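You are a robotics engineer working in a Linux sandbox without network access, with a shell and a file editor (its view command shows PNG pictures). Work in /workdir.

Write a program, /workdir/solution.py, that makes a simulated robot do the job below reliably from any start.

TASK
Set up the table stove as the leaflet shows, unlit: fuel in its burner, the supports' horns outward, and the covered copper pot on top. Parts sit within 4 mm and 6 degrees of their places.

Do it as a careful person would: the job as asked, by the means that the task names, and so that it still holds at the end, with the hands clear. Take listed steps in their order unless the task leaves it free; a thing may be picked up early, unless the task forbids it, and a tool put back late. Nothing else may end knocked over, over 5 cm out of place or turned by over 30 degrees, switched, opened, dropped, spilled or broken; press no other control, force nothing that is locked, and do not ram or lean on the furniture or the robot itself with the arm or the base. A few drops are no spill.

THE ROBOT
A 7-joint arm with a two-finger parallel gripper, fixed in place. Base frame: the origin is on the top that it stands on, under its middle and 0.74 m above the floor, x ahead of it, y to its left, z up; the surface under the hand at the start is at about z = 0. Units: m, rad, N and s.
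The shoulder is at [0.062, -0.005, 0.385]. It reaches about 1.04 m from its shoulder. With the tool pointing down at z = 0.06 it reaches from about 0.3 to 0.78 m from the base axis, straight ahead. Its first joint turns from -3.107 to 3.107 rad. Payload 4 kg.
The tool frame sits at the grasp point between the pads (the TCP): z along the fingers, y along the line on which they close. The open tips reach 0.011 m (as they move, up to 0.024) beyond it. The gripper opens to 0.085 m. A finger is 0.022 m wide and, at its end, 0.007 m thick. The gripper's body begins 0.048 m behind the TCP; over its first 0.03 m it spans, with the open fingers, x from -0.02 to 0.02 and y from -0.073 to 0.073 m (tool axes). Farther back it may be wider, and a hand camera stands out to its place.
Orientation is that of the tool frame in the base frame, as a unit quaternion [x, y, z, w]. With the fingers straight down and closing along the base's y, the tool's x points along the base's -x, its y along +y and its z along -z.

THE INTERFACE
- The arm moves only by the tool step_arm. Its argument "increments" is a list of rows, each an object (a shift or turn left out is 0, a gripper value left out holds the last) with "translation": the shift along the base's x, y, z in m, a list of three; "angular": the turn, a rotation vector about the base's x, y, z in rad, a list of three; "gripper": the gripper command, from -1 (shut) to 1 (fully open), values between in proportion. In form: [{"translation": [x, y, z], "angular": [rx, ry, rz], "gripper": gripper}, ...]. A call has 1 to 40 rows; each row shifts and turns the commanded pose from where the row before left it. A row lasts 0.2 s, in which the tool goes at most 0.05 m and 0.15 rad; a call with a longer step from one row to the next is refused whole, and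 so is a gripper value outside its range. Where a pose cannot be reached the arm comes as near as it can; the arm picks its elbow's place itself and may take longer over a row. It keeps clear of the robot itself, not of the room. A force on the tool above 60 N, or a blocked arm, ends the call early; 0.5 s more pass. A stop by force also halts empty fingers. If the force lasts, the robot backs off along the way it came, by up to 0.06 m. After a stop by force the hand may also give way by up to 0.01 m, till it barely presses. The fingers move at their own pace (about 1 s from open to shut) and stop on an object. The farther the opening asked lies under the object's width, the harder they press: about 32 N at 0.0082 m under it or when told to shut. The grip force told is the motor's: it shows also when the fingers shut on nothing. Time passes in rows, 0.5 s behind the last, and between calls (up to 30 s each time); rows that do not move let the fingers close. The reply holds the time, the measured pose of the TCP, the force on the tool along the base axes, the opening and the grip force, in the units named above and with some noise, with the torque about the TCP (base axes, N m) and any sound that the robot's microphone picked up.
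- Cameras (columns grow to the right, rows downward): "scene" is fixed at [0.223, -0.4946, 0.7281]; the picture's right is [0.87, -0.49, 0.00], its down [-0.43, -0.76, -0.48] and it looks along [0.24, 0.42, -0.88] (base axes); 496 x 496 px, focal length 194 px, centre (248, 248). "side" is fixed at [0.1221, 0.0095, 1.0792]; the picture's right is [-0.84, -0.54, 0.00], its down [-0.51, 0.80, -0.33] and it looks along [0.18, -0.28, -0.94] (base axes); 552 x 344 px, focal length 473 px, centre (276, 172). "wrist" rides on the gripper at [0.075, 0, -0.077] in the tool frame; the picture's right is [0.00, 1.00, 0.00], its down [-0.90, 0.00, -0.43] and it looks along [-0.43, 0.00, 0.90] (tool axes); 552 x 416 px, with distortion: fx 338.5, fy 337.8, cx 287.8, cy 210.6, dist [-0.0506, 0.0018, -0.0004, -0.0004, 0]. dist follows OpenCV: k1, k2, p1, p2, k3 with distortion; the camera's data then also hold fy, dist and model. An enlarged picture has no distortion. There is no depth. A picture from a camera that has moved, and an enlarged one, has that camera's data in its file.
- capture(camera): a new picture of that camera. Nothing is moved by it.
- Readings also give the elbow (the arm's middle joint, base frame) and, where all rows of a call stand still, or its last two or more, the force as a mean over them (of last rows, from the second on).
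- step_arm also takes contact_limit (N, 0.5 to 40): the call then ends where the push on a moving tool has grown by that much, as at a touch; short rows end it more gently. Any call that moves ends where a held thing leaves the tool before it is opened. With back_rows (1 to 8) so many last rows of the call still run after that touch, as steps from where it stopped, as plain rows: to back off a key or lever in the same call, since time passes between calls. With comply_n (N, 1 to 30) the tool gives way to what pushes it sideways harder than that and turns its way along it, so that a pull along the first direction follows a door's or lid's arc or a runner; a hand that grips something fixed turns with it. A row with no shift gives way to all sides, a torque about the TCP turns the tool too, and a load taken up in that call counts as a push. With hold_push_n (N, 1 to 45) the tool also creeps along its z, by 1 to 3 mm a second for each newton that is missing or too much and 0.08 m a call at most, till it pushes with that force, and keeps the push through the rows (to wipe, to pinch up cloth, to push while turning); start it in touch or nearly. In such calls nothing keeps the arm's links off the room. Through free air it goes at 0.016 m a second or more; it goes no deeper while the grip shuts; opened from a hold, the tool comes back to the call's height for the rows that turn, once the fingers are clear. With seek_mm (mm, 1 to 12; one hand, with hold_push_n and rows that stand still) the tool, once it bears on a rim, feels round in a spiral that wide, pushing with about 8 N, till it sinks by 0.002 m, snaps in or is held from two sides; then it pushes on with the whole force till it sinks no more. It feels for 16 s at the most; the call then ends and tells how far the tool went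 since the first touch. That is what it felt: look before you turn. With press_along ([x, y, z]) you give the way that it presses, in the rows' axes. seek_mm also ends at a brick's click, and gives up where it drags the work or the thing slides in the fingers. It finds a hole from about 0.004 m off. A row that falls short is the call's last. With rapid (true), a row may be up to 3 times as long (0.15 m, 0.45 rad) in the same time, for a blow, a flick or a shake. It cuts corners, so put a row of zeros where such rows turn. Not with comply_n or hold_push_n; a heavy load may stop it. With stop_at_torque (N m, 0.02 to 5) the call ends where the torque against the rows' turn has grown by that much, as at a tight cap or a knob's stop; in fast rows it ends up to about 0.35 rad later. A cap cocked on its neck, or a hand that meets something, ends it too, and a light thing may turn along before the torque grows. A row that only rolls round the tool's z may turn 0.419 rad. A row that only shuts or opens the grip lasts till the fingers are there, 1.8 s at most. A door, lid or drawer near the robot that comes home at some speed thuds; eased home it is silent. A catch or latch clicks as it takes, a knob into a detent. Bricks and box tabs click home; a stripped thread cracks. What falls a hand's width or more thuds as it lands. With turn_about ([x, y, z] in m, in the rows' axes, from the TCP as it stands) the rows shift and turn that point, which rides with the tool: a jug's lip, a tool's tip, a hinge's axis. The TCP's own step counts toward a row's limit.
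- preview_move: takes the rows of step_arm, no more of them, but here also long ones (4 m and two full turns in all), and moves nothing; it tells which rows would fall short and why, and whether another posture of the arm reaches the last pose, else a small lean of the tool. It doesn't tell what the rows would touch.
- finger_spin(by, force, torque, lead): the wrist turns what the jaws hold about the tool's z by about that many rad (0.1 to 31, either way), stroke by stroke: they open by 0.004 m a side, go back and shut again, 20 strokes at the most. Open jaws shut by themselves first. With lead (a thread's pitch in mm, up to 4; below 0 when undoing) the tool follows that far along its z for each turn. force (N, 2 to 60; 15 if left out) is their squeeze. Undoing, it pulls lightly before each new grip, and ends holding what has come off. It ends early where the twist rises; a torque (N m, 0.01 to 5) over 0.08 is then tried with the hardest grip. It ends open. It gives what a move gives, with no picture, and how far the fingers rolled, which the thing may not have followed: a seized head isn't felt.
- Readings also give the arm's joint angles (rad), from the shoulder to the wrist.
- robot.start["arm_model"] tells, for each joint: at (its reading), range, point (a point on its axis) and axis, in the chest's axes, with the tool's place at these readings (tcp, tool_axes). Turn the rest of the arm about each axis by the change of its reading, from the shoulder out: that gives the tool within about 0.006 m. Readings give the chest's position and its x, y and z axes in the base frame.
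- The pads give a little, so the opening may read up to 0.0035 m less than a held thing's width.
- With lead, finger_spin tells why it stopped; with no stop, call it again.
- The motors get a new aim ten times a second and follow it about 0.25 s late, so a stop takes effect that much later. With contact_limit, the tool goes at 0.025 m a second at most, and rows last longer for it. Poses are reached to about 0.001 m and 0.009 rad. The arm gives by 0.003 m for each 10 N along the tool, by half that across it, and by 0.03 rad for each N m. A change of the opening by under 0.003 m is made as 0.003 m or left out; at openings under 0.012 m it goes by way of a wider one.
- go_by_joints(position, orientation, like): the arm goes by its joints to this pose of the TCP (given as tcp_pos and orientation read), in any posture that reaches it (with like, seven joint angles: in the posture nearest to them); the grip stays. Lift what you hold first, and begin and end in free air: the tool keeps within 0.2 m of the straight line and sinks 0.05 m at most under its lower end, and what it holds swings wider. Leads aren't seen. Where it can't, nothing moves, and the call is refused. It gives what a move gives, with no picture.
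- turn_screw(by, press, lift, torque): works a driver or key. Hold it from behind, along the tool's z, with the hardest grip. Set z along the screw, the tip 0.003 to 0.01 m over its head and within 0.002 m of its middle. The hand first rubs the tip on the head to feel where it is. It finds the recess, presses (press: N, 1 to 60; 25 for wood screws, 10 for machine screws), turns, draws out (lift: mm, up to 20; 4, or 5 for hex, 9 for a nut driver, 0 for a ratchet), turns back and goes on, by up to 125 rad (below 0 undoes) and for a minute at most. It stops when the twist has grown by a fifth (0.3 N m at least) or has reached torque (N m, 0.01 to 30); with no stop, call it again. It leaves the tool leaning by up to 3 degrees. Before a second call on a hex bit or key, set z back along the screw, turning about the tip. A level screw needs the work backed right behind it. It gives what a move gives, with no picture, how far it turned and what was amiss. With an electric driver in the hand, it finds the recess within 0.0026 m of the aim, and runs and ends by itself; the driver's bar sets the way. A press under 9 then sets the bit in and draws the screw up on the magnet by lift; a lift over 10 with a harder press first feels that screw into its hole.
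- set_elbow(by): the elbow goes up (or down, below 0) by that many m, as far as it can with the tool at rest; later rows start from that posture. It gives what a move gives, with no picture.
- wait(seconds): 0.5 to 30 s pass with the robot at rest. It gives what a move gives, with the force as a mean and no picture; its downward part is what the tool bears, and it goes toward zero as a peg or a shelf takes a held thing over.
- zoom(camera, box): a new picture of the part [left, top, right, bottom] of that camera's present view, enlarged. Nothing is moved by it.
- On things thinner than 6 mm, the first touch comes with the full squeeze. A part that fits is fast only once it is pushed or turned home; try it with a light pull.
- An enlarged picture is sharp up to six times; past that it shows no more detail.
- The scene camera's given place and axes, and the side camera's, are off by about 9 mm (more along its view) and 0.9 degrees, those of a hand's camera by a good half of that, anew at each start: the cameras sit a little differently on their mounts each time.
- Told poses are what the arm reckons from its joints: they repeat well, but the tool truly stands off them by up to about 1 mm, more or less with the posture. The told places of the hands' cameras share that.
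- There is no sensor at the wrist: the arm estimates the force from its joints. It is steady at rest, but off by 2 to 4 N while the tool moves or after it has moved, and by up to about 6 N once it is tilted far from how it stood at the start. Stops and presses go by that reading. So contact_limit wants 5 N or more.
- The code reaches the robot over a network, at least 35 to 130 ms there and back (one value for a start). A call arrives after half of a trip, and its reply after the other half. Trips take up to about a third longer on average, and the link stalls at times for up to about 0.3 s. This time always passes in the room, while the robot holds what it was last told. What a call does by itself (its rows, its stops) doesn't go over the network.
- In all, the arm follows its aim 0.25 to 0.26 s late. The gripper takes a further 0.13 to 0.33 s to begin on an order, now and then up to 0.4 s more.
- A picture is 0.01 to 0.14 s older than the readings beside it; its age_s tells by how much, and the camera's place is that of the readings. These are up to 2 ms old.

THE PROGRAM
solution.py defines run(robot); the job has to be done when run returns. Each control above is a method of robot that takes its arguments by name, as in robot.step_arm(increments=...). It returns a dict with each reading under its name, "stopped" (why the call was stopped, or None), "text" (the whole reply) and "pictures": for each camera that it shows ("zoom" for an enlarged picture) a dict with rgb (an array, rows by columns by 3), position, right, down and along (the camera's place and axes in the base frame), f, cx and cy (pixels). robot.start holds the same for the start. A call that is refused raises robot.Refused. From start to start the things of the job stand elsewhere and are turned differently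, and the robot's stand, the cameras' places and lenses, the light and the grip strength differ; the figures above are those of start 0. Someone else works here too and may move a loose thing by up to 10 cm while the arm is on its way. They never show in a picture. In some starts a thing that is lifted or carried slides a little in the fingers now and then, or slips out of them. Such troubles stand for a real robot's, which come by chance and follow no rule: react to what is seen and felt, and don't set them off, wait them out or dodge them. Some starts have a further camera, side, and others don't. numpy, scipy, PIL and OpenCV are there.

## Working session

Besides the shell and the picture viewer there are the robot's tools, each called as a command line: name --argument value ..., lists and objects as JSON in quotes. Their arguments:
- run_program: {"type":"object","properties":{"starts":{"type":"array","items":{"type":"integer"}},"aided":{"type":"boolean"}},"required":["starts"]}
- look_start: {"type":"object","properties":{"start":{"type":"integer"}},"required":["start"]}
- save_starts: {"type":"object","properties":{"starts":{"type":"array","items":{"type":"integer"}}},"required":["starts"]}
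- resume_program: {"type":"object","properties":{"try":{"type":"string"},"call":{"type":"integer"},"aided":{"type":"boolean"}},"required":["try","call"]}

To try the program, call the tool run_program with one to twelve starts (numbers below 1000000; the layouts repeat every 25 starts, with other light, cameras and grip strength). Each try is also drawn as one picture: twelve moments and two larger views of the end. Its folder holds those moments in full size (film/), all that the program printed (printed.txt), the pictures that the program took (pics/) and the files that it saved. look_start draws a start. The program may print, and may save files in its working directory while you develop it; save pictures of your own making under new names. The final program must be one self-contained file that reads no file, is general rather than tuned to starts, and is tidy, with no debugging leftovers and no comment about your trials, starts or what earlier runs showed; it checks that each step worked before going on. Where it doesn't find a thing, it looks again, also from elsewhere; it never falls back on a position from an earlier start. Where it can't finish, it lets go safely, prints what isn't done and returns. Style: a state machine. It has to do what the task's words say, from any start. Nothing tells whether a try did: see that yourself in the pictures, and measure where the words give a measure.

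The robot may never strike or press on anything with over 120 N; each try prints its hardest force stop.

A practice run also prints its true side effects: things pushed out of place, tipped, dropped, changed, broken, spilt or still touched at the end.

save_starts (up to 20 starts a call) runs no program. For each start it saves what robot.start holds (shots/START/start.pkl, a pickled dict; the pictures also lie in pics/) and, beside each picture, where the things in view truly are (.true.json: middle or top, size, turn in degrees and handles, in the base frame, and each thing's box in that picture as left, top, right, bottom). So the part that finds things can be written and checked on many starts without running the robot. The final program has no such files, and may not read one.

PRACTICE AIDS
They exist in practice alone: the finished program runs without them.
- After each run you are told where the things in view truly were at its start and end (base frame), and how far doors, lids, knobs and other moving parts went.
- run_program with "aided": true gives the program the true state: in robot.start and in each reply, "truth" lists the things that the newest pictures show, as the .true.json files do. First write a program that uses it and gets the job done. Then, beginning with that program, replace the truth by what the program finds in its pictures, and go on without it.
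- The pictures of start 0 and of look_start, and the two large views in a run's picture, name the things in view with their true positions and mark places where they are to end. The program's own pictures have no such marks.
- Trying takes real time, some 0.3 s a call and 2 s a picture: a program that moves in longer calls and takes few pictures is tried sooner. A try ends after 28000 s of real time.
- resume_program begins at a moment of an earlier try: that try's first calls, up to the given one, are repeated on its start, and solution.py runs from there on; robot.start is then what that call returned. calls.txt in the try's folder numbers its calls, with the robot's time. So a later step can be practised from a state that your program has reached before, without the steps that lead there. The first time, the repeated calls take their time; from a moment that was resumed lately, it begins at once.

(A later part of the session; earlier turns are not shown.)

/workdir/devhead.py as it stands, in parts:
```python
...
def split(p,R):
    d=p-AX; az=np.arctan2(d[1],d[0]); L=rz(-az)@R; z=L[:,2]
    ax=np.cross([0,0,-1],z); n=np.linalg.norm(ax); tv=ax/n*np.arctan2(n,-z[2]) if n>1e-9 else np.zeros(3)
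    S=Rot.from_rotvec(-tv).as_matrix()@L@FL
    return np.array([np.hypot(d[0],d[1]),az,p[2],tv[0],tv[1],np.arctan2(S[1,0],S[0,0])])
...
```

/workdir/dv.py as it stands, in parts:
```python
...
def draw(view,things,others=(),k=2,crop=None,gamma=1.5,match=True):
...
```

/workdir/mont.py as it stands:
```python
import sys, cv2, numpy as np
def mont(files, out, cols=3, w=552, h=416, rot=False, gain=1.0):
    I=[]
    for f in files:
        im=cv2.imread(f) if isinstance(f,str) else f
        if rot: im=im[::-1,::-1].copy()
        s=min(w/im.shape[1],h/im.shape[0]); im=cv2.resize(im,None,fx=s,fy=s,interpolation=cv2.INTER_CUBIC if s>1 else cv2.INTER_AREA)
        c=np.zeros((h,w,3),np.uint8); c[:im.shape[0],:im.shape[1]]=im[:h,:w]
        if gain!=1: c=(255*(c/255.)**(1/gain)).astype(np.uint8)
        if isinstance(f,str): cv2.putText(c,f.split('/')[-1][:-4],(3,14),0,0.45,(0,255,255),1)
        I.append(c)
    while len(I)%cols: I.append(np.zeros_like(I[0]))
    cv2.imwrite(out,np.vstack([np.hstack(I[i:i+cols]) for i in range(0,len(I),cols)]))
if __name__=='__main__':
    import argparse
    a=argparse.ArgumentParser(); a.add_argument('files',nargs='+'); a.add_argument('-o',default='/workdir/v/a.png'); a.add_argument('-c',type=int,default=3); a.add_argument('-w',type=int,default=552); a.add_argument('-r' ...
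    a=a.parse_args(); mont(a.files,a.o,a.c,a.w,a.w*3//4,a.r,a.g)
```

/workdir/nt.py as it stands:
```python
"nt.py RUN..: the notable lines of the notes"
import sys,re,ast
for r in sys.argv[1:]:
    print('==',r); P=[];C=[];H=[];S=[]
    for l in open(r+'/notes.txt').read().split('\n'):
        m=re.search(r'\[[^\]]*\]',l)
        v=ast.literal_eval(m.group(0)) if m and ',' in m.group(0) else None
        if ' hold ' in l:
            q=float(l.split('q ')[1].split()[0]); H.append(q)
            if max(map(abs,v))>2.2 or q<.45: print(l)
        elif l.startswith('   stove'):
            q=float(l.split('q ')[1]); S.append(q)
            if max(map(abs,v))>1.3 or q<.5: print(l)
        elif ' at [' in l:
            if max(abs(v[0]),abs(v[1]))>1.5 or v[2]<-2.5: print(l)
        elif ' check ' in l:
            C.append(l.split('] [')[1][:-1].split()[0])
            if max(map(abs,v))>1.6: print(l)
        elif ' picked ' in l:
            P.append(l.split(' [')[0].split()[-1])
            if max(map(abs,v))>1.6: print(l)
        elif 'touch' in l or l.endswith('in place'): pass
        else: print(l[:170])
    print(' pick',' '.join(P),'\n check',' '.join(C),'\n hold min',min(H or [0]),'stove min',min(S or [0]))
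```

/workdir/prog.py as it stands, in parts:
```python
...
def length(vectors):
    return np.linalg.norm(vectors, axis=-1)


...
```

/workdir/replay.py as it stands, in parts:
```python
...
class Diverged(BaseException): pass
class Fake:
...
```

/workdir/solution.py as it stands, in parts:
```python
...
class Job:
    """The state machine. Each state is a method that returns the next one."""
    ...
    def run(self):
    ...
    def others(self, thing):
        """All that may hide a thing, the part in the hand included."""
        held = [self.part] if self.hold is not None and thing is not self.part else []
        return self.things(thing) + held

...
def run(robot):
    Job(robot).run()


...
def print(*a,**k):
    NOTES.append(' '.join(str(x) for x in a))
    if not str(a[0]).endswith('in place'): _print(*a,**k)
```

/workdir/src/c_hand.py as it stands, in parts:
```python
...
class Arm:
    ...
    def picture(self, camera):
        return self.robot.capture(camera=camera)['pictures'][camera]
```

run_program --starts '[11,14,101,103,107,108,109,110,112,113,115,116]'

```text
start 11: the program ran to its end; ended at 439 s after 372 calls; force stops 0; side effects: stove support is still touched; picture: runs/014_start11/film.png
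truly, at the start (base frame, m): stove base middle [0.261, -0.48, 0.021], turned -86.0 degrees; fuel cup middle [0.063, -0.539, 0.012], turned -24.0 degrees; fuel block middle [0.086, -0.445, 0.014], turned -81.0 degrees; flame spreader middle [0.322, -0.286, 0.026], turned -178.0 degrees; pot support middle [0.085, -0.641, 0.05], turned 24.0 degrees; pot support middle [0.102, -0.679, 0.05], turned 24.0 degrees; pot support middle [0.119, -0.718, 0.05], turned 24.0 degrees; pot support middle [0.136, -0.756, 0.05], turned 24.0 degrees; trivet ring middle [0.079, -0.223, 0.007], turned -57.0 degrees; copper pot middle [0.289, -0.784, 0.028], turned -105.0 degrees; wooden pot lid middle [0.362, -0.125, 0.017], turned 109.0 degrees; leaflet middle [0.509, -0.543, 0.133], turned -93.0 degrees
truly, at the end (base frame, m): stove base middle [0.261, -0.48, 0.021], turned -86.0 degrees; fuel cup middle [0.261, -0.479, 0.046], turned 10.0 degrees; fuel block middle [0.261, -0.48, 0.057], turned -48.0 degrees; flame spreader middle [0.261, -0.479, 0.06], turned 141.0 degrees; pot support middle [0.327, -0.474, 0.062], turned 4.0 degrees; pot support middle [0.256, -0.414, 0.062], turned 94.0 degrees; pot support middle [0.267, -0.545, 0.062], turned -86.0 degrees; pot support middle [0.195, -0.481, 0.063], turned -176.0 degrees; trivet ring middle [0.079, -0.223, 0.007], turned -57.0 degrees; copper pot middle [0.289, -0.784, 0.028], turned -105.0 degrees; wooden pot lid middle [0.362, -0.125, 0.017], turned 109.0 degrees; support holder middle [0.109, -0.699, 0.011], turned -66.0 degrees; leaflet middle [0.509, -0.543, 0.133], turned -93.0 degrees
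mount [-5.2, -3.6, -5.8, -0.1, -0.1, -0.5] found 6 True
place: the pot support stops 3 mm short
place: the pot support stops 3 mm short
place: the pot support stops 3 mm short
place: the pot support stops 3 mm short
place: the pot support stops 3 mm short
place: the pot support stops 3 mm short
place: the pot support stops 3 mm short
place: the pot support stops 3 mm short
place: the pot support stops 3 mm short
place: the pot support stops 3 mm short
place: the pot support stops 4 mm short
place: the pot support stops 3 mm short
place: the pot support stops 3 mm short
place: the pot support stops 3 mm short
place: the pot support stops 3 mm short
place: the pot support stops 3 mm short
place: the pot support stops 3 mm short
place: the pot support stops 3 mm short
calls 373 t 439.3 wall 637

start 14: the program ran to its end; ended at 340 s after 247 calls; force stops 0; side effects: none; picture: runs/014_start14/film.png
truly, at the start (base frame, m): stove base middle [0.034, -0.479, 0.021], turned 137.0 degrees; fuel cup middle [0.279, -0.51, 0.012], turned -77.0 degrees; fuel block middle [0.232, -0.417, 0.014], turned -43.0 degrees; flame spreader middle [0.203, -0.607, 0.026], turned 151.0 degrees; pot support middle [0.106, -0.335, 0.05], turned -143.0 degrees; pot support middle [0.081, -0.301, 0.05], turned -143.0 degrees; pot support middle [0.055, -0.268, 0.05], turned -143.0 degrees; pot support middle [0.03, -0.235, 0.05], turned -143.0 degrees; trivet ring middle [0.376, -0.589, 0.007], turned 135.0 degrees; copper pot middle [-0.176, -0.348, 0.028], turned 135.0 degrees; wooden pot lid middle [0.305, -0.817, 0.017], turned 125.0 degrees; support holder middle [0.069, -0.284, 0.011], turned 127.0 degrees
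truly, at the end (base frame, m): stove base middle [0.034, -0.479, 0.021], turned 137.0 degrees; fuel cup middle [0.034, -0.479, 0.046], turned -120.0 degrees; fuel block middle [0.034, -0.478, 0.057], turned -87.0 degrees; flame spreader middle [0.034, -0.479, 0.06], turned 168.0 degrees; pot support middle [0.079, -0.431, 0.062], turned 47.0 degrees; pot support middle [0.082, -0.524, 0.062], turned -43.0 degrees; pot support middle [-0.011, -0.526, 0.062], turned -133.0 degrees; pot support middle [-0.014, -0.433, 0.062], turned 137.0 degrees; trivet ring middle [0.034, -0.479, 0.103], turned 121.0 degrees; copper pot middle [0.033, -0.479, 0.129], turned 136.0 degrees; wooden pot lid middle [0.033, -0.48, 0.167], turned 142.0 degrees; leaflet middle [-0.177, -0.619, 0.133], turned 137.0 degrees; support holder middle [0.069, -0.284, 0.011], turned 128.0 degrees
mount [0.4, -3.1, 7.9, -0.0, -0.2, 0.4] found 6 True
The stove is set up.
calls 248 t 339.5 wall 439

start 101: the program ran to its end; ended at 410 s after 265 calls; force stops 0; side effects: none; picture: runs/014_start101/film.png
truly, at the start (base frame, m): stove base middle [0.36, -0.348, 0.021], turned 0.0 degrees; fuel cup middle [0.205, -0.122, 0.012], turned -94.0 degrees; fuel block middle [0.318, -0.094, 0.014], turned 125.0 degrees; flame spreader middle [0.512, -0.417, 0.026], turned -180.0 degrees; pot support middle [0.188, -0.225, 0.05], turned -81.0 degrees; pot support middle [0.146, -0.231, 0.05], turned -81.0 degrees; pot support middle [0.105, -0.237, 0.05], turned -81.0 degrees; pot support middle [0.063, -0.244, 0.05], turned -81.0 degrees; trivet ring middle [0.65, -0.216, 0.007], turned 176.0 degrees; copper pot middle [0.145, -0.365, 0.028], turned 180.0 degrees;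 wooden pot lid middle [0.726, -0.508, 0.017], turned -146.0 degrees; leaflet middle [0.337, -0.567, 0.133], turned 180.0 degrees; support holder middle [0.125, -0.233, 0.011], turned -171.0 degrees
truly, at the end (base frame, m): stove base middle [0.36, -0.348, 0.021], turned 0.0 degrees; fuel cup middle [0.361, -0.349, 0.046], turned 175.0 degrees; fuel block middle [0.361, -0.348, 0.057], turned 49.0 degrees; flame spreader middle [0.36, -0.348, 0.06], turned 179.0 degrees; pot support middle [0.361, -0.282, 0.062], turned 89.0 degrees; pot support middle [0.36, -0.414, 0.062], turned -91.0 degrees; pot support middle [0.295, -0.347, 0.062], turned 179.0 degrees; pot support middle [0.427, -0.348, 0.062], turned -1.0 degrees; trivet ring middle [0.361, -0.349, 0.103], turned 175.0 degrees; copper pot middle [0.361, -0.35, 0.129], turned -180.0 degrees; wooden pot lid middle [0.361, -0.35, 0.167], turned -117.0 degrees; leaflet middle [0.337, -0.567, 0.133], turned 180.0 degrees; support holder middle [0.125, -0.233, 0.011], turned -172.0 degrees
mount [1.5, -2.9, 0.9, -0.2, 0.0, 0.0] found 6 True
pick: the pot support is not where it was
The stove is set up.
calls 266 t 409.9 wall 491

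start 103: the program ran to its end; ended at 232 s after 162 calls; force stops 0; side effects: none; picture: runs/014_start103/film.png
truly, at the start (base frame, m): stove base middle [0.316, -0.442, 0.021], turned -77.0 degrees; fuel cup middle [0.133, -0.423, 0.012], turned -123.0 degrees; fuel block middle [0.068, -0.328, 0.014], turned 112.0 degrees; flame spreader middle [0.393, -0.272, 0.026], turned -102.0 degrees; pot support middle [0.076, -0.544, 0.05], turned 31.0 degrees; pot support middle [0.098, -0.58, 0.05], turned 31.0 degrees; pot support middle [0.119, -0.616, 0.05], turned 31.0 degrees; pot support middle [0.141, -0.652, 0.05], turned 31.0 degrees; trivet ring middle [0.256, -0.163, 0.007], turned -87.0 degrees; copper pot middle [0.364, -0.732, 0.028], turned 101.0 degrees; wooden pot lid middle [0.544, -0.07, 0.017], turned -54.0 degrees; support holder middle [0.108, -0.598, 0.011], turned -59.0 degrees
truly, at the end (base frame, m): stove base middle [0.316, -0.442, 0.021], turned -77.0 degrees; fuel cup middle [0.317, -0.442, 0.046], turned -125.0 degrees; fuel block middle [0.316, -0.442, 0.057], turned 80.0 degrees; flame spreader middle [0.316, -0.443, 0.06], turned -120.0 degrees; pot support middle [0.302, -0.379, 0.062], turned 103.0 degrees; pot support middle [0.098, -0.579, 0.05], turned 30.0 degrees; pot support middle [0.119, -0.616, 0.05], turned 31.0 degrees; pot support middle [0.141, -0.652, 0.05], turned 31.0 degrees; trivet ring middle [0.256, -0.163, 0.007], turned -87.0 degrees; copper pot middle [0.364, -0.732, 0.028], turned 101.0 degrees; wooden pot lid middle [0.544, -0.07, 0.017], turned -54.0 degrees
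mount [3.5, 7.4, -8.6, 0.2, -0.2, 0.3] found 6 True
pick: the fuel cup is not between the fingers
pick: the pot support has slipped
pick: no way to take the pot support
pick: no way to take the pot support
pick: no way to take the pot support
pick: no way to take the pot support
pick: no way to take the pot support
pick: no way to take the pot support
pick: no way to take the pot support
pick: no way to take the pot support
calls 163 t 232.0 wall 286

start 107: the program ran to its end; ended at 95 s after 50 calls; force stops 0; side effects: none; picture: runs/014_start107/film.png
truly, at the start (base frame, m): stove base middle [0.453, 0.121, 0.021], turned -95.0 degrees; fuel cup middle [0.237, 0.126, 0.012], turned 143.0 degrees; fuel block middle [0.403, 0.274, 0.014], turned 61.0 degrees; flame spreader middle [0.312, 0.487, 0.026], turned 7.0 degrees; pot support middle [0.603, 0.08, 0.05], turned 105.0 degrees; pot support middle [0.644, 0.09, 0.05], turned 105.0 degrees; pot support middle [0.684, 0.101, 0.05], turned 105.0 degrees; pot support middle [0.725, 0.112, 0.05], turned 105.0 degrees; trivet ring middle [0.217, 0.273, 0.007], turned -2.0 degrees; copper pot middle [0.697, 0.312, 0.028], turned 6.0 degrees; wooden pot lid middle [0.145, 0.548, 0.017], turned -166.0 degrees; leaflet middle [0.596, 0.535, 0.133], turned 2.0 degrees
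truly, at the end (base frame, m): stove base middle [0.453, 0.121, 0.021], turned -95.0 degrees; fuel cup middle [0.236, 0.124, 0.012], turned 152.0 degrees; fuel block middle [0.403, 0.274, 0.014], turned 61.0 degrees; flame spreader middle [0.312, 0.487, 0.026], turned 7.0 degrees; pot support middle [0.603, 0.08, 0.05], turned 105.0 degrees; pot support middle [0.644, 0.09, 0.05], turned 105.0 degrees; pot support middle [0.684, 0.101, 0.05], turned 105.0 degrees; pot support middle [0.725, 0.112, 0.05], turned 105.0 degrees; trivet ring middle [0.217, 0.273, 0.007], turned -2.0 degrees; copper pot middle [0.697, 0.312, 0.028], turned 6.0 degrees; wooden pot lid middle [0.145, 0.548, 0.017], turned -166.0 degrees
mount [3.3, 0.8, -4.9, 0.5, -0.0, 0.0] found 6 True
#30 go_by_joints stopped: the held thing left the tool; the commanded pose is now the measured one 0.0259
place: the held thing left the tool; the commanded pose is now the measured one
pick: no way to take the fuel cup
pick: no way to take the fuel cup
pick: no way to take the fuel cup
pick: no way to take the fuel cup
pick: no way to take the fuel cup
pick: no way to take the fuel cup
pick: no way to take the fuel cup
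pick: no way to take the fuel cup
calls 51 t 95.5 wall 132

start 108: the program ran to its end; ended at 393 s after 260 calls; force stops 0; side effects: none; picture: runs/014_start108/film.png
truly, at the start (base frame, m): stove base middle [0.43, 0.349, 0.021], turned -3.0 degrees; fuel cup middle [0.377, 0.177, 0.012], turned -83.0 degrees; fuel block middle [0.228, 0.336, 0.014], turned 19.0 degrees; flame spreader middle [0.193, 0.446, 0.026], turned -123.0 degrees; pot support middle [0.585, 0.132, 0.05], turned 119.0 degrees; pot support middle [0.621, 0.153, 0.05], turned 119.0 degrees; pot support middle [0.658, 0.174, 0.05], turned 119.0 degrees; pot support middle [0.694, 0.194, 0.05], turned 119.0 degrees; trivet ring middle [0.163, 0.221, 0.007], turned -1.0 degrees; copper pot middle [0.681, 0.367, 0.028], turned -7.0 degrees; wooden pot lid middle [0.034, 0.468, 0.017], turned 98.0 degrees; support holder middle [0.64, 0.163, 0.011], turned 29.0 degrees
truly, at the end (base frame, m): stove base middle [0.43, 0.349, 0.021], turned -3.0 degrees; fuel cup middle [0.43, 0.35, 0.046], turned -55.0 degrees; fuel block middle [0.43, 0.35, 0.057], turned 16.0 degrees; flame spreader middle [0.429, 0.349, 0.06], turned -156.0 degrees; pot support middle [0.364, 0.353, 0.062], turned 176.0 degrees; pot support middle [0.433, 0.415, 0.062], turned 87.0 degrees; pot support middle [0.427, 0.284, 0.062], turned -93.0 degrees; pot support middle [0.496, 0.346, 0.062], turned -3.0 degrees; trivet ring middle [0.429, 0.349, 0.103], turned -93.0 degrees; copper pot middle [0.43, 0.348, 0.129], turned -4.0 degrees; wooden pot lid middle [0.43, 0.349, 0.167], turned -10.0 degrees; leaflet middle [0.5, 0.567, 0.133], turned 0.0 degrees; support holder middle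 [0.64, 0.162, 0.011], turned 29.0 degrees
mount [1.0, 1.3, 4.2, 0.1, 0.0, -0.2] found 6 True
pick: the trivet ring is not between the fingers
The stove is set up.
calls 261 t 393.4 wall 467

start 109: the program ran to its end; ended at 343 s after 206 calls; force stops 0; side effects: none; picture: runs/014_start109/film.png
truly, at the start (base frame, m): stove base middle [0.301, -0.144, 0.021], turned 176.0 degrees; fuel cup middle [0.245, 0.048, 0.012], turned -151.0 degrees; fuel block middle [0.375, 0.008, 0.014], turned 72.0 degrees; flame spreader middle [0.354, 0.102, 0.026], turned -92.0 degrees; pot support middle [0.122, -0.241, 0.05], turned -32.0 degrees; pot support middle [0.1, -0.277, 0.05], turned -32.0 degrees; pot support middle [0.078, -0.313, 0.05], turned -32.0 degrees; pot support middle [0.055, -0.348, 0.05], turned -32.0 degrees; trivet ring middle [0.226, 0.201, 0.007], turned -86.0 degrees; copper pot middle [0.344, -0.478, 0.028], turned -117.0 degrees; wooden pot lid middle [0.513, 0.212, 0.017], turned 140.0 degrees
truly, at the end (base frame, m): stove base middle [0.301, -0.144, 0.021], turned 176.0 degrees; fuel cup middle [0.301, -0.144, 0.046], turned -139.0 degrees; fuel block middle [0.301, -0.144, 0.057], turned 53.0 degrees; flame spreader middle [0.3, -0.144, 0.06], turned -109.0 degrees; pot support middle [0.367, -0.148, 0.062], turned -4.0 degrees; pot support middle [0.305, -0.079, 0.062], turned 86.0 degrees; pot support middle [0.297, -0.21, 0.062], turned -94.0 degrees; pot support middle [0.055, -0.348, 0.05], turned -32.0 degrees; trivet ring middle [0.226, 0.201, 0.007], turned -86.0 degrees; copper pot middle [0.344, -0.478, 0.028], turned -117.0 degrees; wooden pot lid middle [0.513, 0.212, 0.017], turned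 140.0 degrees
mount [4.0, 4.9, 9.0, 0.0, -0.0, 0.2] found 6 True
pick: the flame spreader has slipped
#176 step_arm stopped: stopped in row 4: the held thing left the tool; the commanded pose is now the measured one 0.0
pick: stopped in row 4: the held thing left the tool; the commanded pose is now the measured one
pick: no way to take the pot support
pick: no way to take the pot support
pick: no way to take the pot support
pick: no way to take the pot support
pick: no way to take the pot support
pick: no way to take the pot support
pick: no way to take the pot support
pick: no way to take the pot support
calls 207 t 343.0 wall 414

start 110: the program ran to its end; ended at 411 s after 302 calls; force stops 0; side effects: none; picture: runs/014_start110/film.png
truly, at the start (base frame, m): stove base middle [0.3, -0.434, 0.021], turned -89.0 degrees; fuel cup middle [0.116, -0.383, 0.012], turned 12.0 degrees; fuel block middle [0.246, -0.291, 0.014], turned -53.0 degrees; flame spreader middle [0.36, -0.264, 0.026], turned 25.0 degrees; pot support middle [0.135, -0.551, 0.05], turned -6.0 degrees; pot support middle [0.131, -0.592, 0.05], turned -6.0 degrees; pot support middle [0.127, -0.634, 0.05], turned -6.0 degrees; pot support middle [0.123, -0.676, 0.05], turned -6.0 degrees; trivet ring middle [0.127, -0.227, 0.007], turned -83.0 degrees; copper pot middle [0.324, -0.664, 0.028], turned -98.0 degrees; wooden pot lid middle [0.359, -0.031, 0.017], turned -89.0 degrees; support holder middle [0.128, -0.613, 0.011], turned -96.0 degrees
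truly, at the end (base frame, m): stove base middle [0.3, -0.434, 0.021], turned -89.0 degrees; fuel cup middle [0.3, -0.434, 0.046], turned -2.0 degrees; fuel block middle [0.3, -0.435, 0.057], turned -82.0 degrees; flame spreader middle [0.3, -0.435, 0.06], turned -4.0 degrees; pot support middle [0.366, -0.433, 0.062], turned 1.0 degrees; pot support middle [0.299, -0.368, 0.062], turned 91.0 degrees; pot support middle [0.301, -0.5, 0.062], turned -89.0 degrees; pot support middle [0.233, -0.434, 0.062], turned -179.0 degrees; trivet ring middle [0.299, -0.435, 0.103], turned -7.0 degrees; copper pot middle [0.298, -0.436, 0.129], turned -90.0 degrees; wooden pot lid middle [0.299, -0.435, 0.167], turned -89.0 degrees; leaflet middle [0.574, -0.46, 0.133], turned -90.0 degrees; support holder middle [0.128, -0.613, 0.011], turned -96.0 degrees
mount [-4.1, -1.5, -10.6, 0.6, 0.1, -0.2] found 6 True
pick: the fuel cup is not between the fingers
place: the pot support stops 3 mm short
place: the pot support stops 3 mm short
place: the pot support stops 3 mm short
The stove is set up.
calls 303 t 410.6 wall 518

start 112: the program ran to its end; ended at 103 s after 51 calls; force stops 0; side effects: none; picture: runs/014_start112/film.png
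truly, at the start (base frame, m): stove base middle [0.408, 0.153, 0.021], turned 103.0 degrees; fuel cup middle [0.295, 0.351, 0.012], turned 142.0 degrees; fuel block middle [0.418, 0.338, 0.014], turned -120.0 degrees; flame spreader middle [0.462, 0.42, 0.026], turned 100.0 degrees; pot support middle [0.688, 0.156, 0.05], turned 115.0 degrees; pot support middle [0.726, 0.173, 0.05], turned 115.0 degrees; pot support middle [0.764, 0.191, 0.05], turned 115.0 degrees; pot support middle [0.802, 0.208, 0.05], turned 115.0 degrees; trivet ring middle [0.163, 0.277, 0.007], turned -4.0 degrees; copper pot middle [0.733, 0.363, 0.028], turned -13.0 degrees; wooden pot lid middle [0.119, 0.471, 0.017], turned 114.0 degrees; support holder middle [0.745, 0.181, 0.011], turned 25.0 degrees
truly, at the end (base frame, m): stove base middle [0.408, 0.153, 0.021], turned 103.0 degrees; fuel cup middle [0.295, 0.351, 0.012], turned 142.0 degrees; fuel block middle [0.418, 0.338, 0.014], turned -120.0 degrees; flame spreader middle [0.462, 0.42, 0.026], turned 100.0 degrees; pot support middle [0.688, 0.156, 0.05], turned 115.0 degrees; pot support middle [0.726, 0.173, 0.05], turned 115.0 degrees; pot support middle [0.764, 0.191, 0.05], turned 115.0 degrees; pot support middle [0.802, 0.208, 0.05], turned 115.0 degrees; trivet ring middle [0.163, 0.277, 0.007], turned -4.0 degrees; copper pot middle [0.733, 0.363, 0.028], turned -13.0 degrees; wooden pot lid middle [0.119, 0.471, 0.017], turned 114.0 degrees
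mount [-6.4, -1.1, 1.0, 0.3, 0.5, -0.1] found 3 True
pick: the fuel cup is not where it was
pick: no way to take the fuel cup
pick: no way to take the fuel cup
pick: no way to take the fuel cup
pick: no way to take the fuel cup
pick: no way to take the fuel cup
pick: no way to take the fuel cup
pick: no way to take the fuel cup
pick: no way to take the fuel cup
calls 52 t 103.2 wall 148

start 113: the program ran to its end; ended at 491 s after 336 calls; force stops 0; side effects: none; picture: runs/014_start113/film.png
truly, at the start (base frame, m): stove base middle [0.414, 0.291, 0.021], turned 5.0 degrees; fuel cup middle [0.411, 0.036, 0.012], turned -105.0 degrees; fuel block middle [0.145, 0.389, 0.014], turned -104.0 degrees; flame spreader middle [0.253, 0.39, 0.026], turned 10.0 degrees; pot support middle [0.541, 0.103, 0.05], turned 79.0 degrees; pot support middle [0.582, 0.095, 0.05], turned 79.0 degrees; pot support middle [0.623, 0.087, 0.05], turned 79.0 degrees; pot support middle [0.664, 0.079, 0.05], turned 79.0 degrees; trivet ring middle [0.103, 0.26, 0.007], turned 3.0 degrees; copper pot middle [0.709, 0.269, 0.028], turned -16.0 degrees; wooden pot lid middle [0.08, 0.534, 0.017], turned -63.0 degrees; leaflet middle [0.459, 0.568, 0.133], turned 0.0 degrees; support holder middle [0.602, 0.09, 0.011], turned -11.0 degrees
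truly, at the end (base frame, m): stove base middle [0.414, 0.291, 0.021], turned 5.0 degrees; fuel cup middle [0.415, 0.292, 0.046], turned -41.0 degrees; fuel block middle [0.414, 0.292, 0.057], turned -100.0 degrees; flame spreader middle [0.414, 0.292, 0.06], turned 11.0 degrees; pot support middle [0.409, 0.357, 0.062], turned 95.0 degrees; pot support middle [0.349, 0.286, 0.062], turned -175.0 degrees; pot support middle [0.479, 0.297, 0.062], turned 5.0 degrees; pot support middle [0.42, 0.225, 0.062], turned -85.0 degrees; trivet ring middle [0.414, 0.292, 0.103], turned -128.0 degrees; copper pot middle [0.413, 0.292, 0.129], turned 6.0 degrees; wooden pot lid middle [0.414, 0.291, 0.167], turned -149.0 degrees; leaflet middle [0.459, 0.568, 0.133], turned 0.0 degrees; support holder middle [0.602, 0.09, 0.011], turned -11.0 degrees
mount [0.4, 1.6, 2.8, -0.3, -0.1, 0.3] found 6 True
place: the pot support stops 3 mm short
place: the pot support stops 3 mm short
place: the pot support stops 3 mm short
place: the pot support stops 4 mm short
place: the pot support stops 3 mm short
place: the pot support stops 3 mm short
place: the pot support stops 3 mm short
place: the pot support stops 3 mm short
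The stove is set up.
calls 337 t 490.8 wall 610

start 115: the program ran to its end; ended at 378 s after 280 calls; force stops 0; side effects: none; picture: runs/014_start115/film.png
truly, at the start (base frame, m): stove base middle [0.051, -0.503, 0.021], turned 134.0 degrees; fuel cup middle [0.202, -0.408, 0.012], turned 138.0 degrees; fuel block middle [0.232, -0.516, 0.014], turned -47.0 degrees; flame spreader middle [0.139, -0.637, 0.026], turned 149.0 degrees; pot support middle [0.048, -0.295, 0.05], turned -140.0 degrees; pot support middle [0.021, -0.263, 0.05], turned -140.0 degrees; pot support middle [-0.006, -0.23, 0.05], turned -140.0 degrees; pot support middle [-0.032, -0.198, 0.05], turned -140.0 degrees; trivet ring middle [0.367, -0.626, 0.007], turned 150.0 degrees; copper pot middle [-0.12, -0.339, 0.028], turned 151.0 degrees; wooden pot lid middle [0.22, -0.794, 0.017], turned 150.0 degrees; support holder middle [0.008, -0.246, 0.011], turned 130.0 degrees; leaflet middle [-0.15, -0.648, 0.133], turned 133.0 degrees
truly, at the end (base frame, m): stove base middle [0.051, -0.503, 0.021], turned 134.0 degrees; flame spreader middle [0.051, -0.503, 0.06], turned 163.0 degrees; pot support middle [0.099, -0.458, 0.062], turned 44.0 degrees; pot support middle [0.004, -0.548, 0.062], turned -136.0 degrees; pot support middle [0.096, -0.55, 0.062], turned -46.0 degrees; pot support middle [0.006, -0.455, 0.062], turned 134.0 degrees; trivet ring middle [0.051, -0.503, 0.103], turned 166.0 degrees; copper pot middle [0.05, -0.504, 0.129], turned 135.0 degrees; wooden pot lid middle [0.051, -0.504, 0.167], turned 104.0 degrees; leaflet middle [-0.15, -0.648, 0.133], turned 133.0 degrees; support holder middle [0.008, -0.246, 0.011], turned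 129.0 degrees
mount [-4.2, -2.4, -16.1, 0.5, 0.5, -0.6] found 6 True
pick: the fuel block is not between the fingers
#207 go_by_joints stopped: the held thing left the tool; the commanded pose is now the measured one 0.0
place: the held thing left the tool; the commanded pose is now the measured one
The stove is set up.
calls 281 t 378.2 wall 453

start 116: the program ran to its end; ended at 365 s after 255 calls; force stops 0; side effects: none; picture: runs/014_start116/film.png
truly, at the start (base frame, m): stove base middle [0.476, 0.29, 0.021], turned 6.0 degrees; fuel cup middle [0.308, 0.065, 0.012], turned 133.0 degrees; fuel block middle [0.314, 0.323, 0.014], turned 74.0 degrees; flame spreader middle [0.501, 0.089, 0.026], turned 148.0 degrees; pot support middle [0.625, 0.189, 0.05], turned 76.0 degrees; pot support middle [0.666, 0.18, 0.05], turned 76.0 degrees; pot support middle [0.707, 0.17, 0.05], turned 76.0 degrees; pot support middle [0.748, 0.16, 0.05], turned 76.0 degrees; trivet ring middle [0.195, 0.193, 0.007], turned -2.0 degrees; copper pot middle [0.736, 0.319, 0.028], turned 1.0 degrees; wooden pot lid middle [0.126, 0.457, 0.017], turned -17.0 degrees; leaflet middle [0.533, 0.516, 0.133], turned -2.0 degrees
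truly, at the end (base frame, m): stove base middle [0.476, 0.29, 0.021], turned 6.0 degrees; fuel cup middle [0.476, 0.29, 0.046], turned -161.0 degrees; fuel block middle [0.476, 0.29, 0.057], turned 64.0 degrees; flame spreader middle [0.476, 0.291, 0.06], turned 170.0 degrees; pot support middle [0.47, 0.355, 0.062], turned 96.0 degrees; pot support middle [0.542, 0.296, 0.062], turned 5.0 degrees; pot support middle [0.409, 0.284, 0.062], turned -175.0 degrees; pot support middle [0.482, 0.224, 0.062], turned -84.0 degrees; trivet ring middle [0.477, 0.29, 0.103], turned -86.0 degrees; copper pot middle [0.477, 0.29, 0.129], turned 5.0 degrees; wooden pot lid middle [0.476, 0.291, 0.167], turned -101.0 degrees; leaflet middle [0.533, 0.516, 0.133], turned -2.0 degrees; support holder middle [0.686, 0.173, 0.011], turned -14.0 degrees
mount [-5.5, 1.8, 3.3, 0.2, -0.2, 0.2] found 6 True
The stove is set up.
calls 256 t 365.3 wall 470
```

```bash
cd /workdir && grep -n -B14 -m2 "stops 3 mm" runs/014_start11/notes.txt | cut -c1-150; echo; grep -n -B14 -m1 "stops 3 mm" runs/014_start113/notes.txt | cut -c1-150; echo; grep -n -B12 -m1 "stops 3 mm" runs/014_start110/notes.txt | cut -c1-150
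```

```text
30-#83 touch [0.4, -1.0, 0.6]
31-#83 at [0.7, -0.1, 0.1, -0.4, -0.1, -0.0]
32-flame spreader: in place
33-#86 check [-0.1, 0.4, -0.0, 0.5, 0.2, 0.0] [0.92 0.83]
34-#95 hold [2.6, 1.3, -2.8, 0.6, -0.7, -0.2] q 0.83 w 32.0
35-#95 picked pot support 0.76 [-0.2, 0.1, -0.0, 0.0, 0.0, 0.0]
36-#100 hold [0.4, 0.0, 0.4, 0.0, 0.2, 0.0] q 0.83 w 32.0
37-   stove [-0.3, -0.5, -0.1, -0.1, 0.0, -0.0] q 0.93
38-#102 hold [-0.3, -0.0, -0.2, -0.0, -0.0, 0.0] q 0.82 w 32.0
39-   stove [-0.4, 0.1, -0.1, -0.1, -0.0, 0.0] q 0.90
40-#105 at [0.1, 0.3, 17.9, -0.2, -0.1, -0.2]
41-#106 touch [0.1, -2.1, -0.8]
42-#106 at [0.0, -2.0, 3.1, -0.6, -0.1, -0.2]
43-#107 at [0.2, -1.5, 2.8, -0.0, -0.4, -0.2]
44:place: the pot support stops 3 mm short
45-#110 hold [0.3, 0.2, 0.0, 0.0, 2.2, -0.0] q 0.74 w 32.0
46-   stove [-0.4, -0.3, -0.1, -0.1, 0.0, -0.0] q 0.94
47-#112 hold [-0.0, -0.0, 0.0, 0.0, 0.0, 0.0] q 0.76 w 32.0
48-   stove [-0.2, -0.1, -0.1, -0.1, -0.0, -0.0] q 0.90
49-#117 at [-0.3, -0.6, 17.1, -0.1, 0.2, 0.4]
50-#118 touch [-1.2, -1.1, 1.3]
51-#118 at [-0.0, -1.7, 2.6, -0.2, -0.1, 0.4]
52-#119 at [-0.0, -1.7, 2.6, -0.2, -0.2, 0.4]
53:place: the pot support stops 3 mm short

52-#134 touch [-1.5, -0.3, -0.1]
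53-#134 at [-0.5, -0.1, 1.7, -0.1, -0.0, -0.2]
54-pot support: in place
55-#137 check [-0.3, -0.0, 0.1, -0.2, -0.3, 0.1] [0.86 0.54]
56-#147 hold [-0.0, -0.6, -0.1, 0.5, -0.2, 0.2] q 0.83 w 31.8
57-#147 picked pot support 0.79 [-0.0, -0.0, -0.0, -0.0, -0.0, 0.0]
58-#151 hold [1.5, 1.0, -2.5, -0.0, -0.8, 0.0] q 0.75 w 31.8
59-   stove [-0.0, 0.0, 0.1, 0.0, 0.1, 0.1] q 0.93
60-#153 hold [-0.1, -0.0, -0.3, -0.0, -0.4, -0.0] q 0.81 w 31.8
61-   stove [0.4, 0.0, 0.1, 0.0, 0.1, 0.0] q 0.93
62-#155 at [-0.3, -0.1, 20.1, -0.2, -0.1, 0.2]
63-#156 touch [-1.3, -1.0, 2.1]
64-#156 at [-0.6, -0.7, 3.5, -0.2, -0.1, 0.2]
65-#157 at [0.2, 0.2, 3.3, -0.2, -0.3, 0.2]
66:place: the pot support stops 3 mm short

54-#160 hold [-0.5, 0.1, -0.2, 0.5, 0.6, 0.3] q 0.84 w 31.7
55-#160 picked pot support 0.75 [0.3, 0.4, -0.0, -0.0, 0.0, -0.0]
56-#164 hold [0.3, 1.1, 1.6, -0.0, 3.9, 0.0] q 0.60 w 31.7
57-#166 hold [1.3, 0.1, -2.9, 0.0, -5.4, -0.0] q 0.78 w 31.7
58-#168 hold [-0.2, -0.2, -0.2, -0.0, 0.5, 0.0] q 0.70 w 31.7
59-   stove [-0.5, 0.5, -0.4, 0.1, 0.0, -0.0] q 0.95
60-#170 hold [-0.3, -0.0, -0.1, 0.0, -0.2, -0.0] q 0.78 w 31.7
61-   stove [-0.1, 0.3, -0.4, 0.1, 0.0, -0.1] q 0.94
62-#174 at [0.2, 0.2, 17.7, 0.2, 0.2, 0.1]
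63-#175 touch [-0.4, 0.5, 0.9]
64-#175 at [0.4, -0.2, 2.7, 0.2, 0.1, 0.1]
65-#176 at [0.5, -0.1, 2.7, 0.2, 0.1, 0.1]
66:place: the pot support stops 3 mm short
```

```bash
cd /workdir && cat > hv.py <<'E'
"hv.py RUN:i,j ...: held part before (left) and after (right) the in-hand fit on these captures"
from rp import *
import io,contextlib
I=[]
for a in sys.argv[1:]:
    r,ii=a.split(':',1); W=[int(i) for i in eval('np.r_['+ii+']')]
    src=open('runs/'+r+'/solution.py').read().split('# ---- dev logging')[0]
    import types; M=types.ModuleType('m'); sys.modules['m']=M; exec(src,M.__dict__)
    log=pickle.load(open('runs/'+r+'/log.pkl','rb')); F=replay.Fake(log,False)
    mh=M.Job.measure_hold
    def g(s,view):
        if F.i in W: I.append(draw(view,[s.part],s.others(s.part),k=4,crop=30,gamma=2.2))
        mh(s,view)
        if F.i in W: I.append(draw(view,[s.part],s.others(s.part),k=4,crop=30,gamma=2.2))
        if F.i>=max(W): raise replay.Diverged('done')
    M.Job.measure_hold=g
    try:
        with contextlib.redirect_stdout(io.StringIO()): M.Job(F).run()
    except replay.Diverged as e: print(e)
mont(I,'v/a.png',4,480,480)
E
python3 hv.py 014_start11:95,100 014_start113:147,151 014_start110:160,166 && echo ok
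```

```text
== 014_start11:95,100Traceback (most recent call last):
  File "/workdir/hv.py", line 2, in <module>
    from rp import *
  File "/workdir/rp.py", line 2, in <module>
    from dv import *
  File "/workdir/dv.py", line 2, in <module>
    from prog import *
  File "/workdir/prog.py", line 12, in <module>
    from scipy.spatial.transform import Rotation
    from ._kdtree import *
    from ._ckdtree import cKDTree, cKDTreeNode  # type: ignore[import-not-found]
    ^^^^^^^^^^^^^^^^^^^^^^^^^^^^^^^^^^^^^^^^^^
  File "scipy/spatial/_ckdtree.pyx", line 11, in init scipy.spatial._ckdtree
    from ._base import *
    from ._sputils import (asmatrix, check_reshape_kwargs, check_shape,
                           get_sum_dtype, isdense, isscalarlike, _todata,
                           matrix, validateaxis, getdtype, is_pydata_spmatrix)
    from scipy._lib._util import np_long, np_ulong
    from scipy._lib._array_api import (Array, array_namespace, is_lazy_array,
                                       is_numpy, is_marray, xp_result_device,
                                       xp_size, xp_result_type)
    from scipy._lib.array_api_compat import (
    ...<11 lines>...
    )
    from numpy import *  # noqa: F403  # pyright: ignore[reportWildcardImportFromLibrary]
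    ^^^^^^^^^^^^^^^^^^^
  File "<frozen importlib._bootstrap>", line 1418, in _handle_fromlist
  File "<frozen importlib._bootstrap>", line 1420, in _handle_fromlist
    import numpy.f2py as f2py
    from . import diagnose, f2py2e
    from . import (
    ...<8 lines>...
    )
    from .crackfortran import markoutercomma
    from pathlib import Path
    from ._local import *
    import ntpath
  File "<frozen importlib._bootstrap>", line 1360, in _find_and_load
  File "<frozen importlib._bootstrap>", line 1331, in _find_and_load_unlocked
  File "<frozen importlib._bootstrap>", line 935, in _load_unlocked
  File "<frozen importlib._bootstrap>", line 1176, in exec_module
  File "<frozen ntpath>", line 172, in <module>
  File "/workdir/nt.py", line 5, in <module>
    for l in open(r+'/notes.txt').read().split('\n'):
             ~~~~^^^^^^^^^^^^^^^^
FileNotFoundError: [Errno 2] No such file or directory: '014_start11:95,100/notes.txt'
```

```bash
cd /workdir && mv nt.py notes.py && rm -rf __pycache__/nt.* && python3 hv.py 014_start11:95,100 014_start113:147,151 014_start110:160,166 2>&1 | tail -5 && echo ok
```

```text
done
done
done
ok
```

View /workdir/v/a.png

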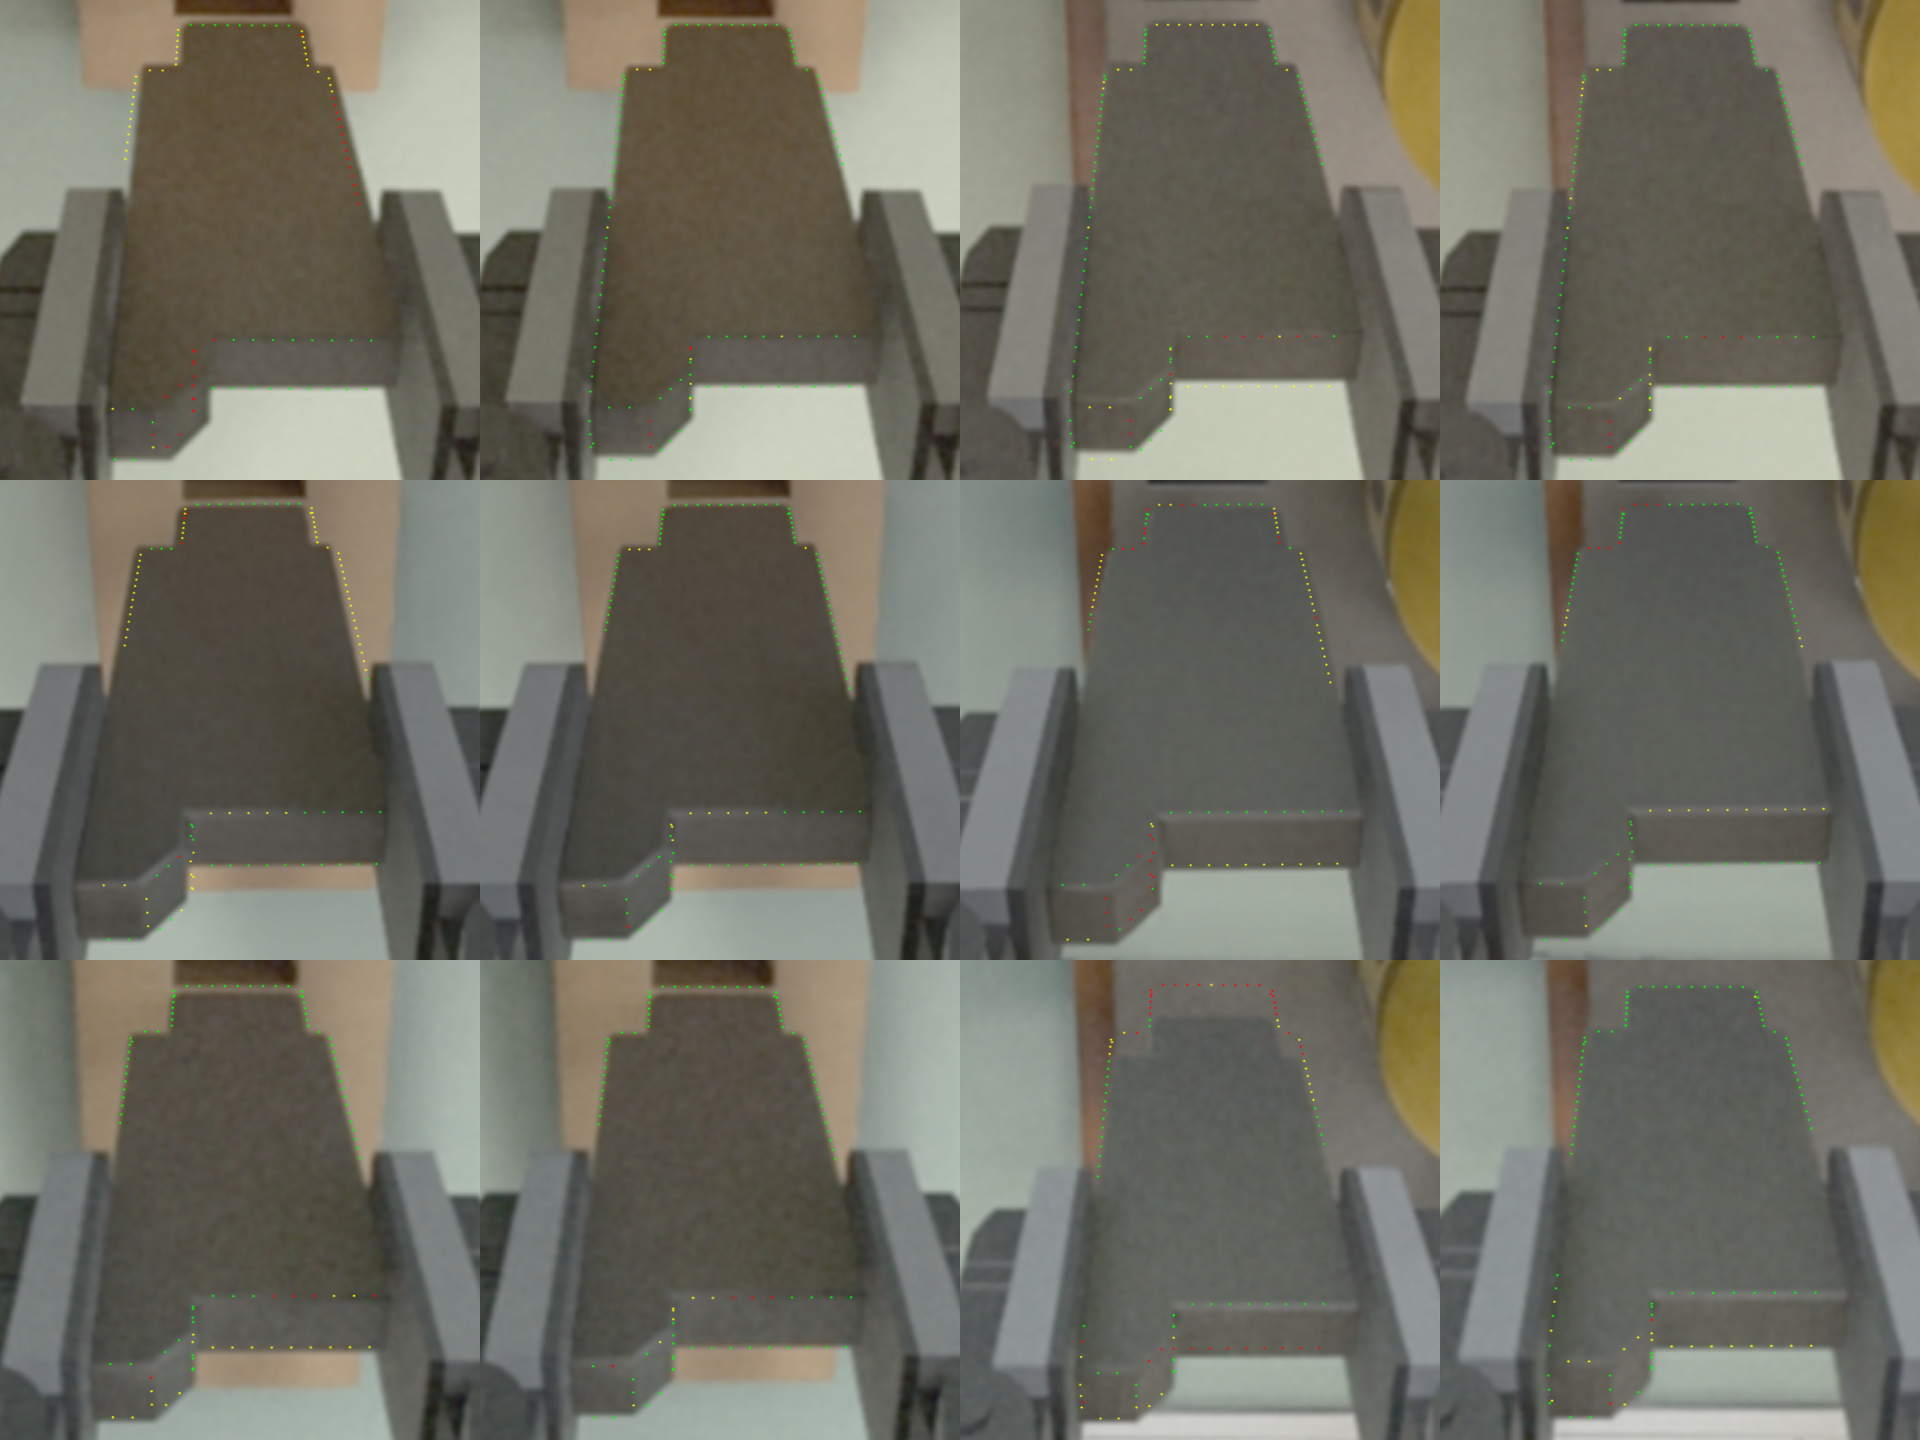

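```bash
cd /workdir && python3 notes.py runs/014_start{14,101,103,107,108,109,110,112,113,115,116} | grep -v "no way to take\|stops . mm\| at \[" | cut -c1-170
```

```text
== runs/014_start14
mount [0.4, -3.1, 7.9, -0.0, -0.2, 0.4] found 6 True
#99 hold [0.8, -0.9, -1.7, 0.0, -2.5, -0.0] q 0.71 w 31.9
   stove [1.7, 0.1, -0.5, -0.1, 0.0, 0.0] q 0.80
   stove [1.4, 0.1, -0.1, -0.0, -0.0, -0.0] q 0.75
The stove is set up.
 pick 0.85 0.86 0.81 0.68 0.75 0.73 0.71 0.89 0.86 0.57 
 check 0.81 0.88 0.91 0.8 0.77 0.77 0.84 0.95 0.94 0.8 
 hold min 0.68 stove min 0.75
== runs/014_start101
mount [1.5, -2.9, 0.9, -0.2, 0.0, 0.0] found 6 True
pick: the pot support is not where it was
   stove [1.5, 0.4, -0.5, -0.1, -0.2, 0.0] q 0.87
   stove [0.5, -0.4, -0.1, -0.0, 0.0, -0.1] q 0.49
The stove is set up.
 pick 0.82 0.89 0.78 0.87 0.71 0.8 0.81 0.87 0.67 0.77 
 check 0.97 0.91 0.9 0.77 0.74 0.74 0.8 0.92 0.89 0.87 
 hold min 0.57 stove min 0.49
== runs/014_start103
mount [3.5, 7.4, -8.6, 0.2, -0.2, 0.3] found 6 True
pick: the fuel cup is not between the fingers
#116 hold [-0.4, -1.1, 5.6, -0.0, 1.2, 0.0] q 0.82 w 32.0
pick: the pot support has slipped
 pick 0.87 0.81 0.87 0.78 
 check 0.93 0.91 0.93 0.85 
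 hold min 0.73 stove min 0.87
== runs/014_start107
mount [3.3, 0.8, -4.9, 0.5, -0.0, 0.0] found 6 True
#30 go_by_joints stopped: the held thing left the tool; the commanded pose is now the measured one 0.0259
place: the held thing left the tool; the commanded pose is now the measured one
 pick 0.74 
 check  
 hold min 0.72 stove min 0
== runs/014_start108
mount [1.0, 1.3, 4.2, 0.1, 0.0, -0.2] found 6 True
#99 hold [-1.3, -1.0, 1.6, 0.0, 2.8, 0.0] q 0.65 w 32.0
#167 hold [-2.0, -0.2, 1.4, 0.0, 4.3, -0.0] q 0.66 w 32.0
pick: the trivet ring is not between the fingers
The stove is set up.
 pick 0.82 0.89 0.76 0.65 0.84 0.82 0.79 0.86 0.66 0.86 
 check 0.93 0.88 0.91 0.57 0.77 0.75 0.53 0.93 0.94 0.91 
 hold min 0.65 stove min 0.74
== runs/014_start109
mount [4.0, 4.9, 9.0, 0.0, -0.0, 0.2] found 6 True
pick: the flame spreader has slipped
#176 step_arm stopped: stopped in row 4: the held thing left the tool; the commanded pose is now the measured one 0.0
pick: stopped in row 4: the held thing left the tool; the commanded pose is now the measured one
 pick 0.85 0.9 0.71 0.72 0.7 0.72 
 check 0.9 0.88 0.9 0.76 0.83 0.7 
 hold min 0.73 stove min 0.8
== runs/014_start110
mount [-4.1, -1.5, -10.6, 0.6, 0.1, -0.2] found 6 True
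pick: the fuel cup is not between the fingers
#164 hold [0.3, 1.1, 1.6, -0.0, 3.9, 0.0] q 0.60 w 31.7
#166 hold [1.3, 0.1, -2.9, 0.0, -5.4, -0.0] q 0.78 w 31.7
The stove is set up.
 pick 0.83 0.9 0.89 0.74 0.73 0.75 0.78 0.88 0.82 0.89 
 check 0.82 0.92 0.91 0.78 0.85 0.61 0.73 0.88 0.89 0.96 
 hold min 0.59 stove min 0.72
== runs/014_start112
mount [-6.4, -1.1, 1.0, 0.3, 0.5, -0.1] found 3 True
pick: the fuel cup is not where it was
 pick  
 check  
 hold min 0 stove min 0
== runs/014_start113
mount [0.4, 1.6, 2.8, -0.3, -0.1, 0.3] found 6 True
#151 hold [1.5, 1.0, -2.5, -0.0, -0.8, 0.0] q 0.75 w 31.8
#233 hold [-3.3, 0.1, 3.9, 0.0, 6.0, -0.0] q 0.77 w 31.8
#257 hold [1.0, 2.1, 2.6, 0.0, -1.4, -0.0] q 0.87 w 31.8
The stove is set up.
 pick 0.79 0.9 0.76 0.74 0.75 0.79 0.76 0.89 0.79 0.87 
 check 0.94 0.9 0.9 0.75 0.86 0.76 0.79 0.93 0.91 0.86 
 hold min 0.71 stove min 0.64
== runs/014_start115
mount [-4.2, -2.4, -16.1, 0.5, 0.5, -0.6] found 6 True
pick: the fuel block is not between the fingers
#112 hold [1.7, -1.3, -1.4, 0.0, -2.3, 0.0] q 0.86 w 32.0
#207 go_by_joints stopped: the held thing left the tool; the commanded pose is now the measured one 0.0
place: the held thing left the tool; the commanded pose is now the measured one
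The stove is set up.
 pick 0.82 0.92 0.77 0.66 0.72 0.67 0.72 0.9 0.85 0.89 0.85 
 check 0.92 0.88 0.92 0.81 0.78 0.81 0.81 0.94 0.9 0.85 
 hold min 0.75 stove min 0.61
== runs/014_start116
mount [-5.5, 1.8, 3.3, 0.2, -0.2, 0.2] found 6 True
The stove is set up.
 pick 0.83 0.93 0.79 0.79 0.78 0.81 0.79 0.89 0.9 0.85 
 check 0.89 0.87 0.88 0.78 0.8 0.79 0.74 0.9 0.93 0.92 
 hold min 0.68 stove min 0.66
```

```bash
cd /workdir && cat > t.py <<'E'
from dv import *
I=[]
for r,i in (('14',99),('108',99),('108',167),('113',233),('115',112),('103',116),('113',151),('110',164)):
    L=pickle.load(open(f'runs/014_start{r}/log.pkl','rb'))
    j=max(k for k in range(i) if L[k][0]=='capture')
    E=[]
    for k in (j,i):
        im=cv2.resize(L[k][2]['pictures']['wrist']['rgb'][130:370,200:380].astype(np.float32),None,fx=3,fy=3,interpolation=cv2.INTER_CUBIC)
        im=np.log(cv2.GaussianBlur(im,(0,0),2.5)+8); g=np.hypot(length(cv2.Sobel(im,-1,1,0)),length(cv2.Sobel(im,-1,0,1))); E.append(np.clip(np.sqrt(g)*420,0,255))
    im=np.stack([E[1],E[1],E[0]],-1).astype(np.uint8); cv2.putText(im,f'{r} red {j} cyan {i}',(3,20),0,.7,(0,255,255),2); I.append(im)
mont(I,'v/a.png',4,480,640)
E
python3 t.py && echo ok
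```

```text
ok
```

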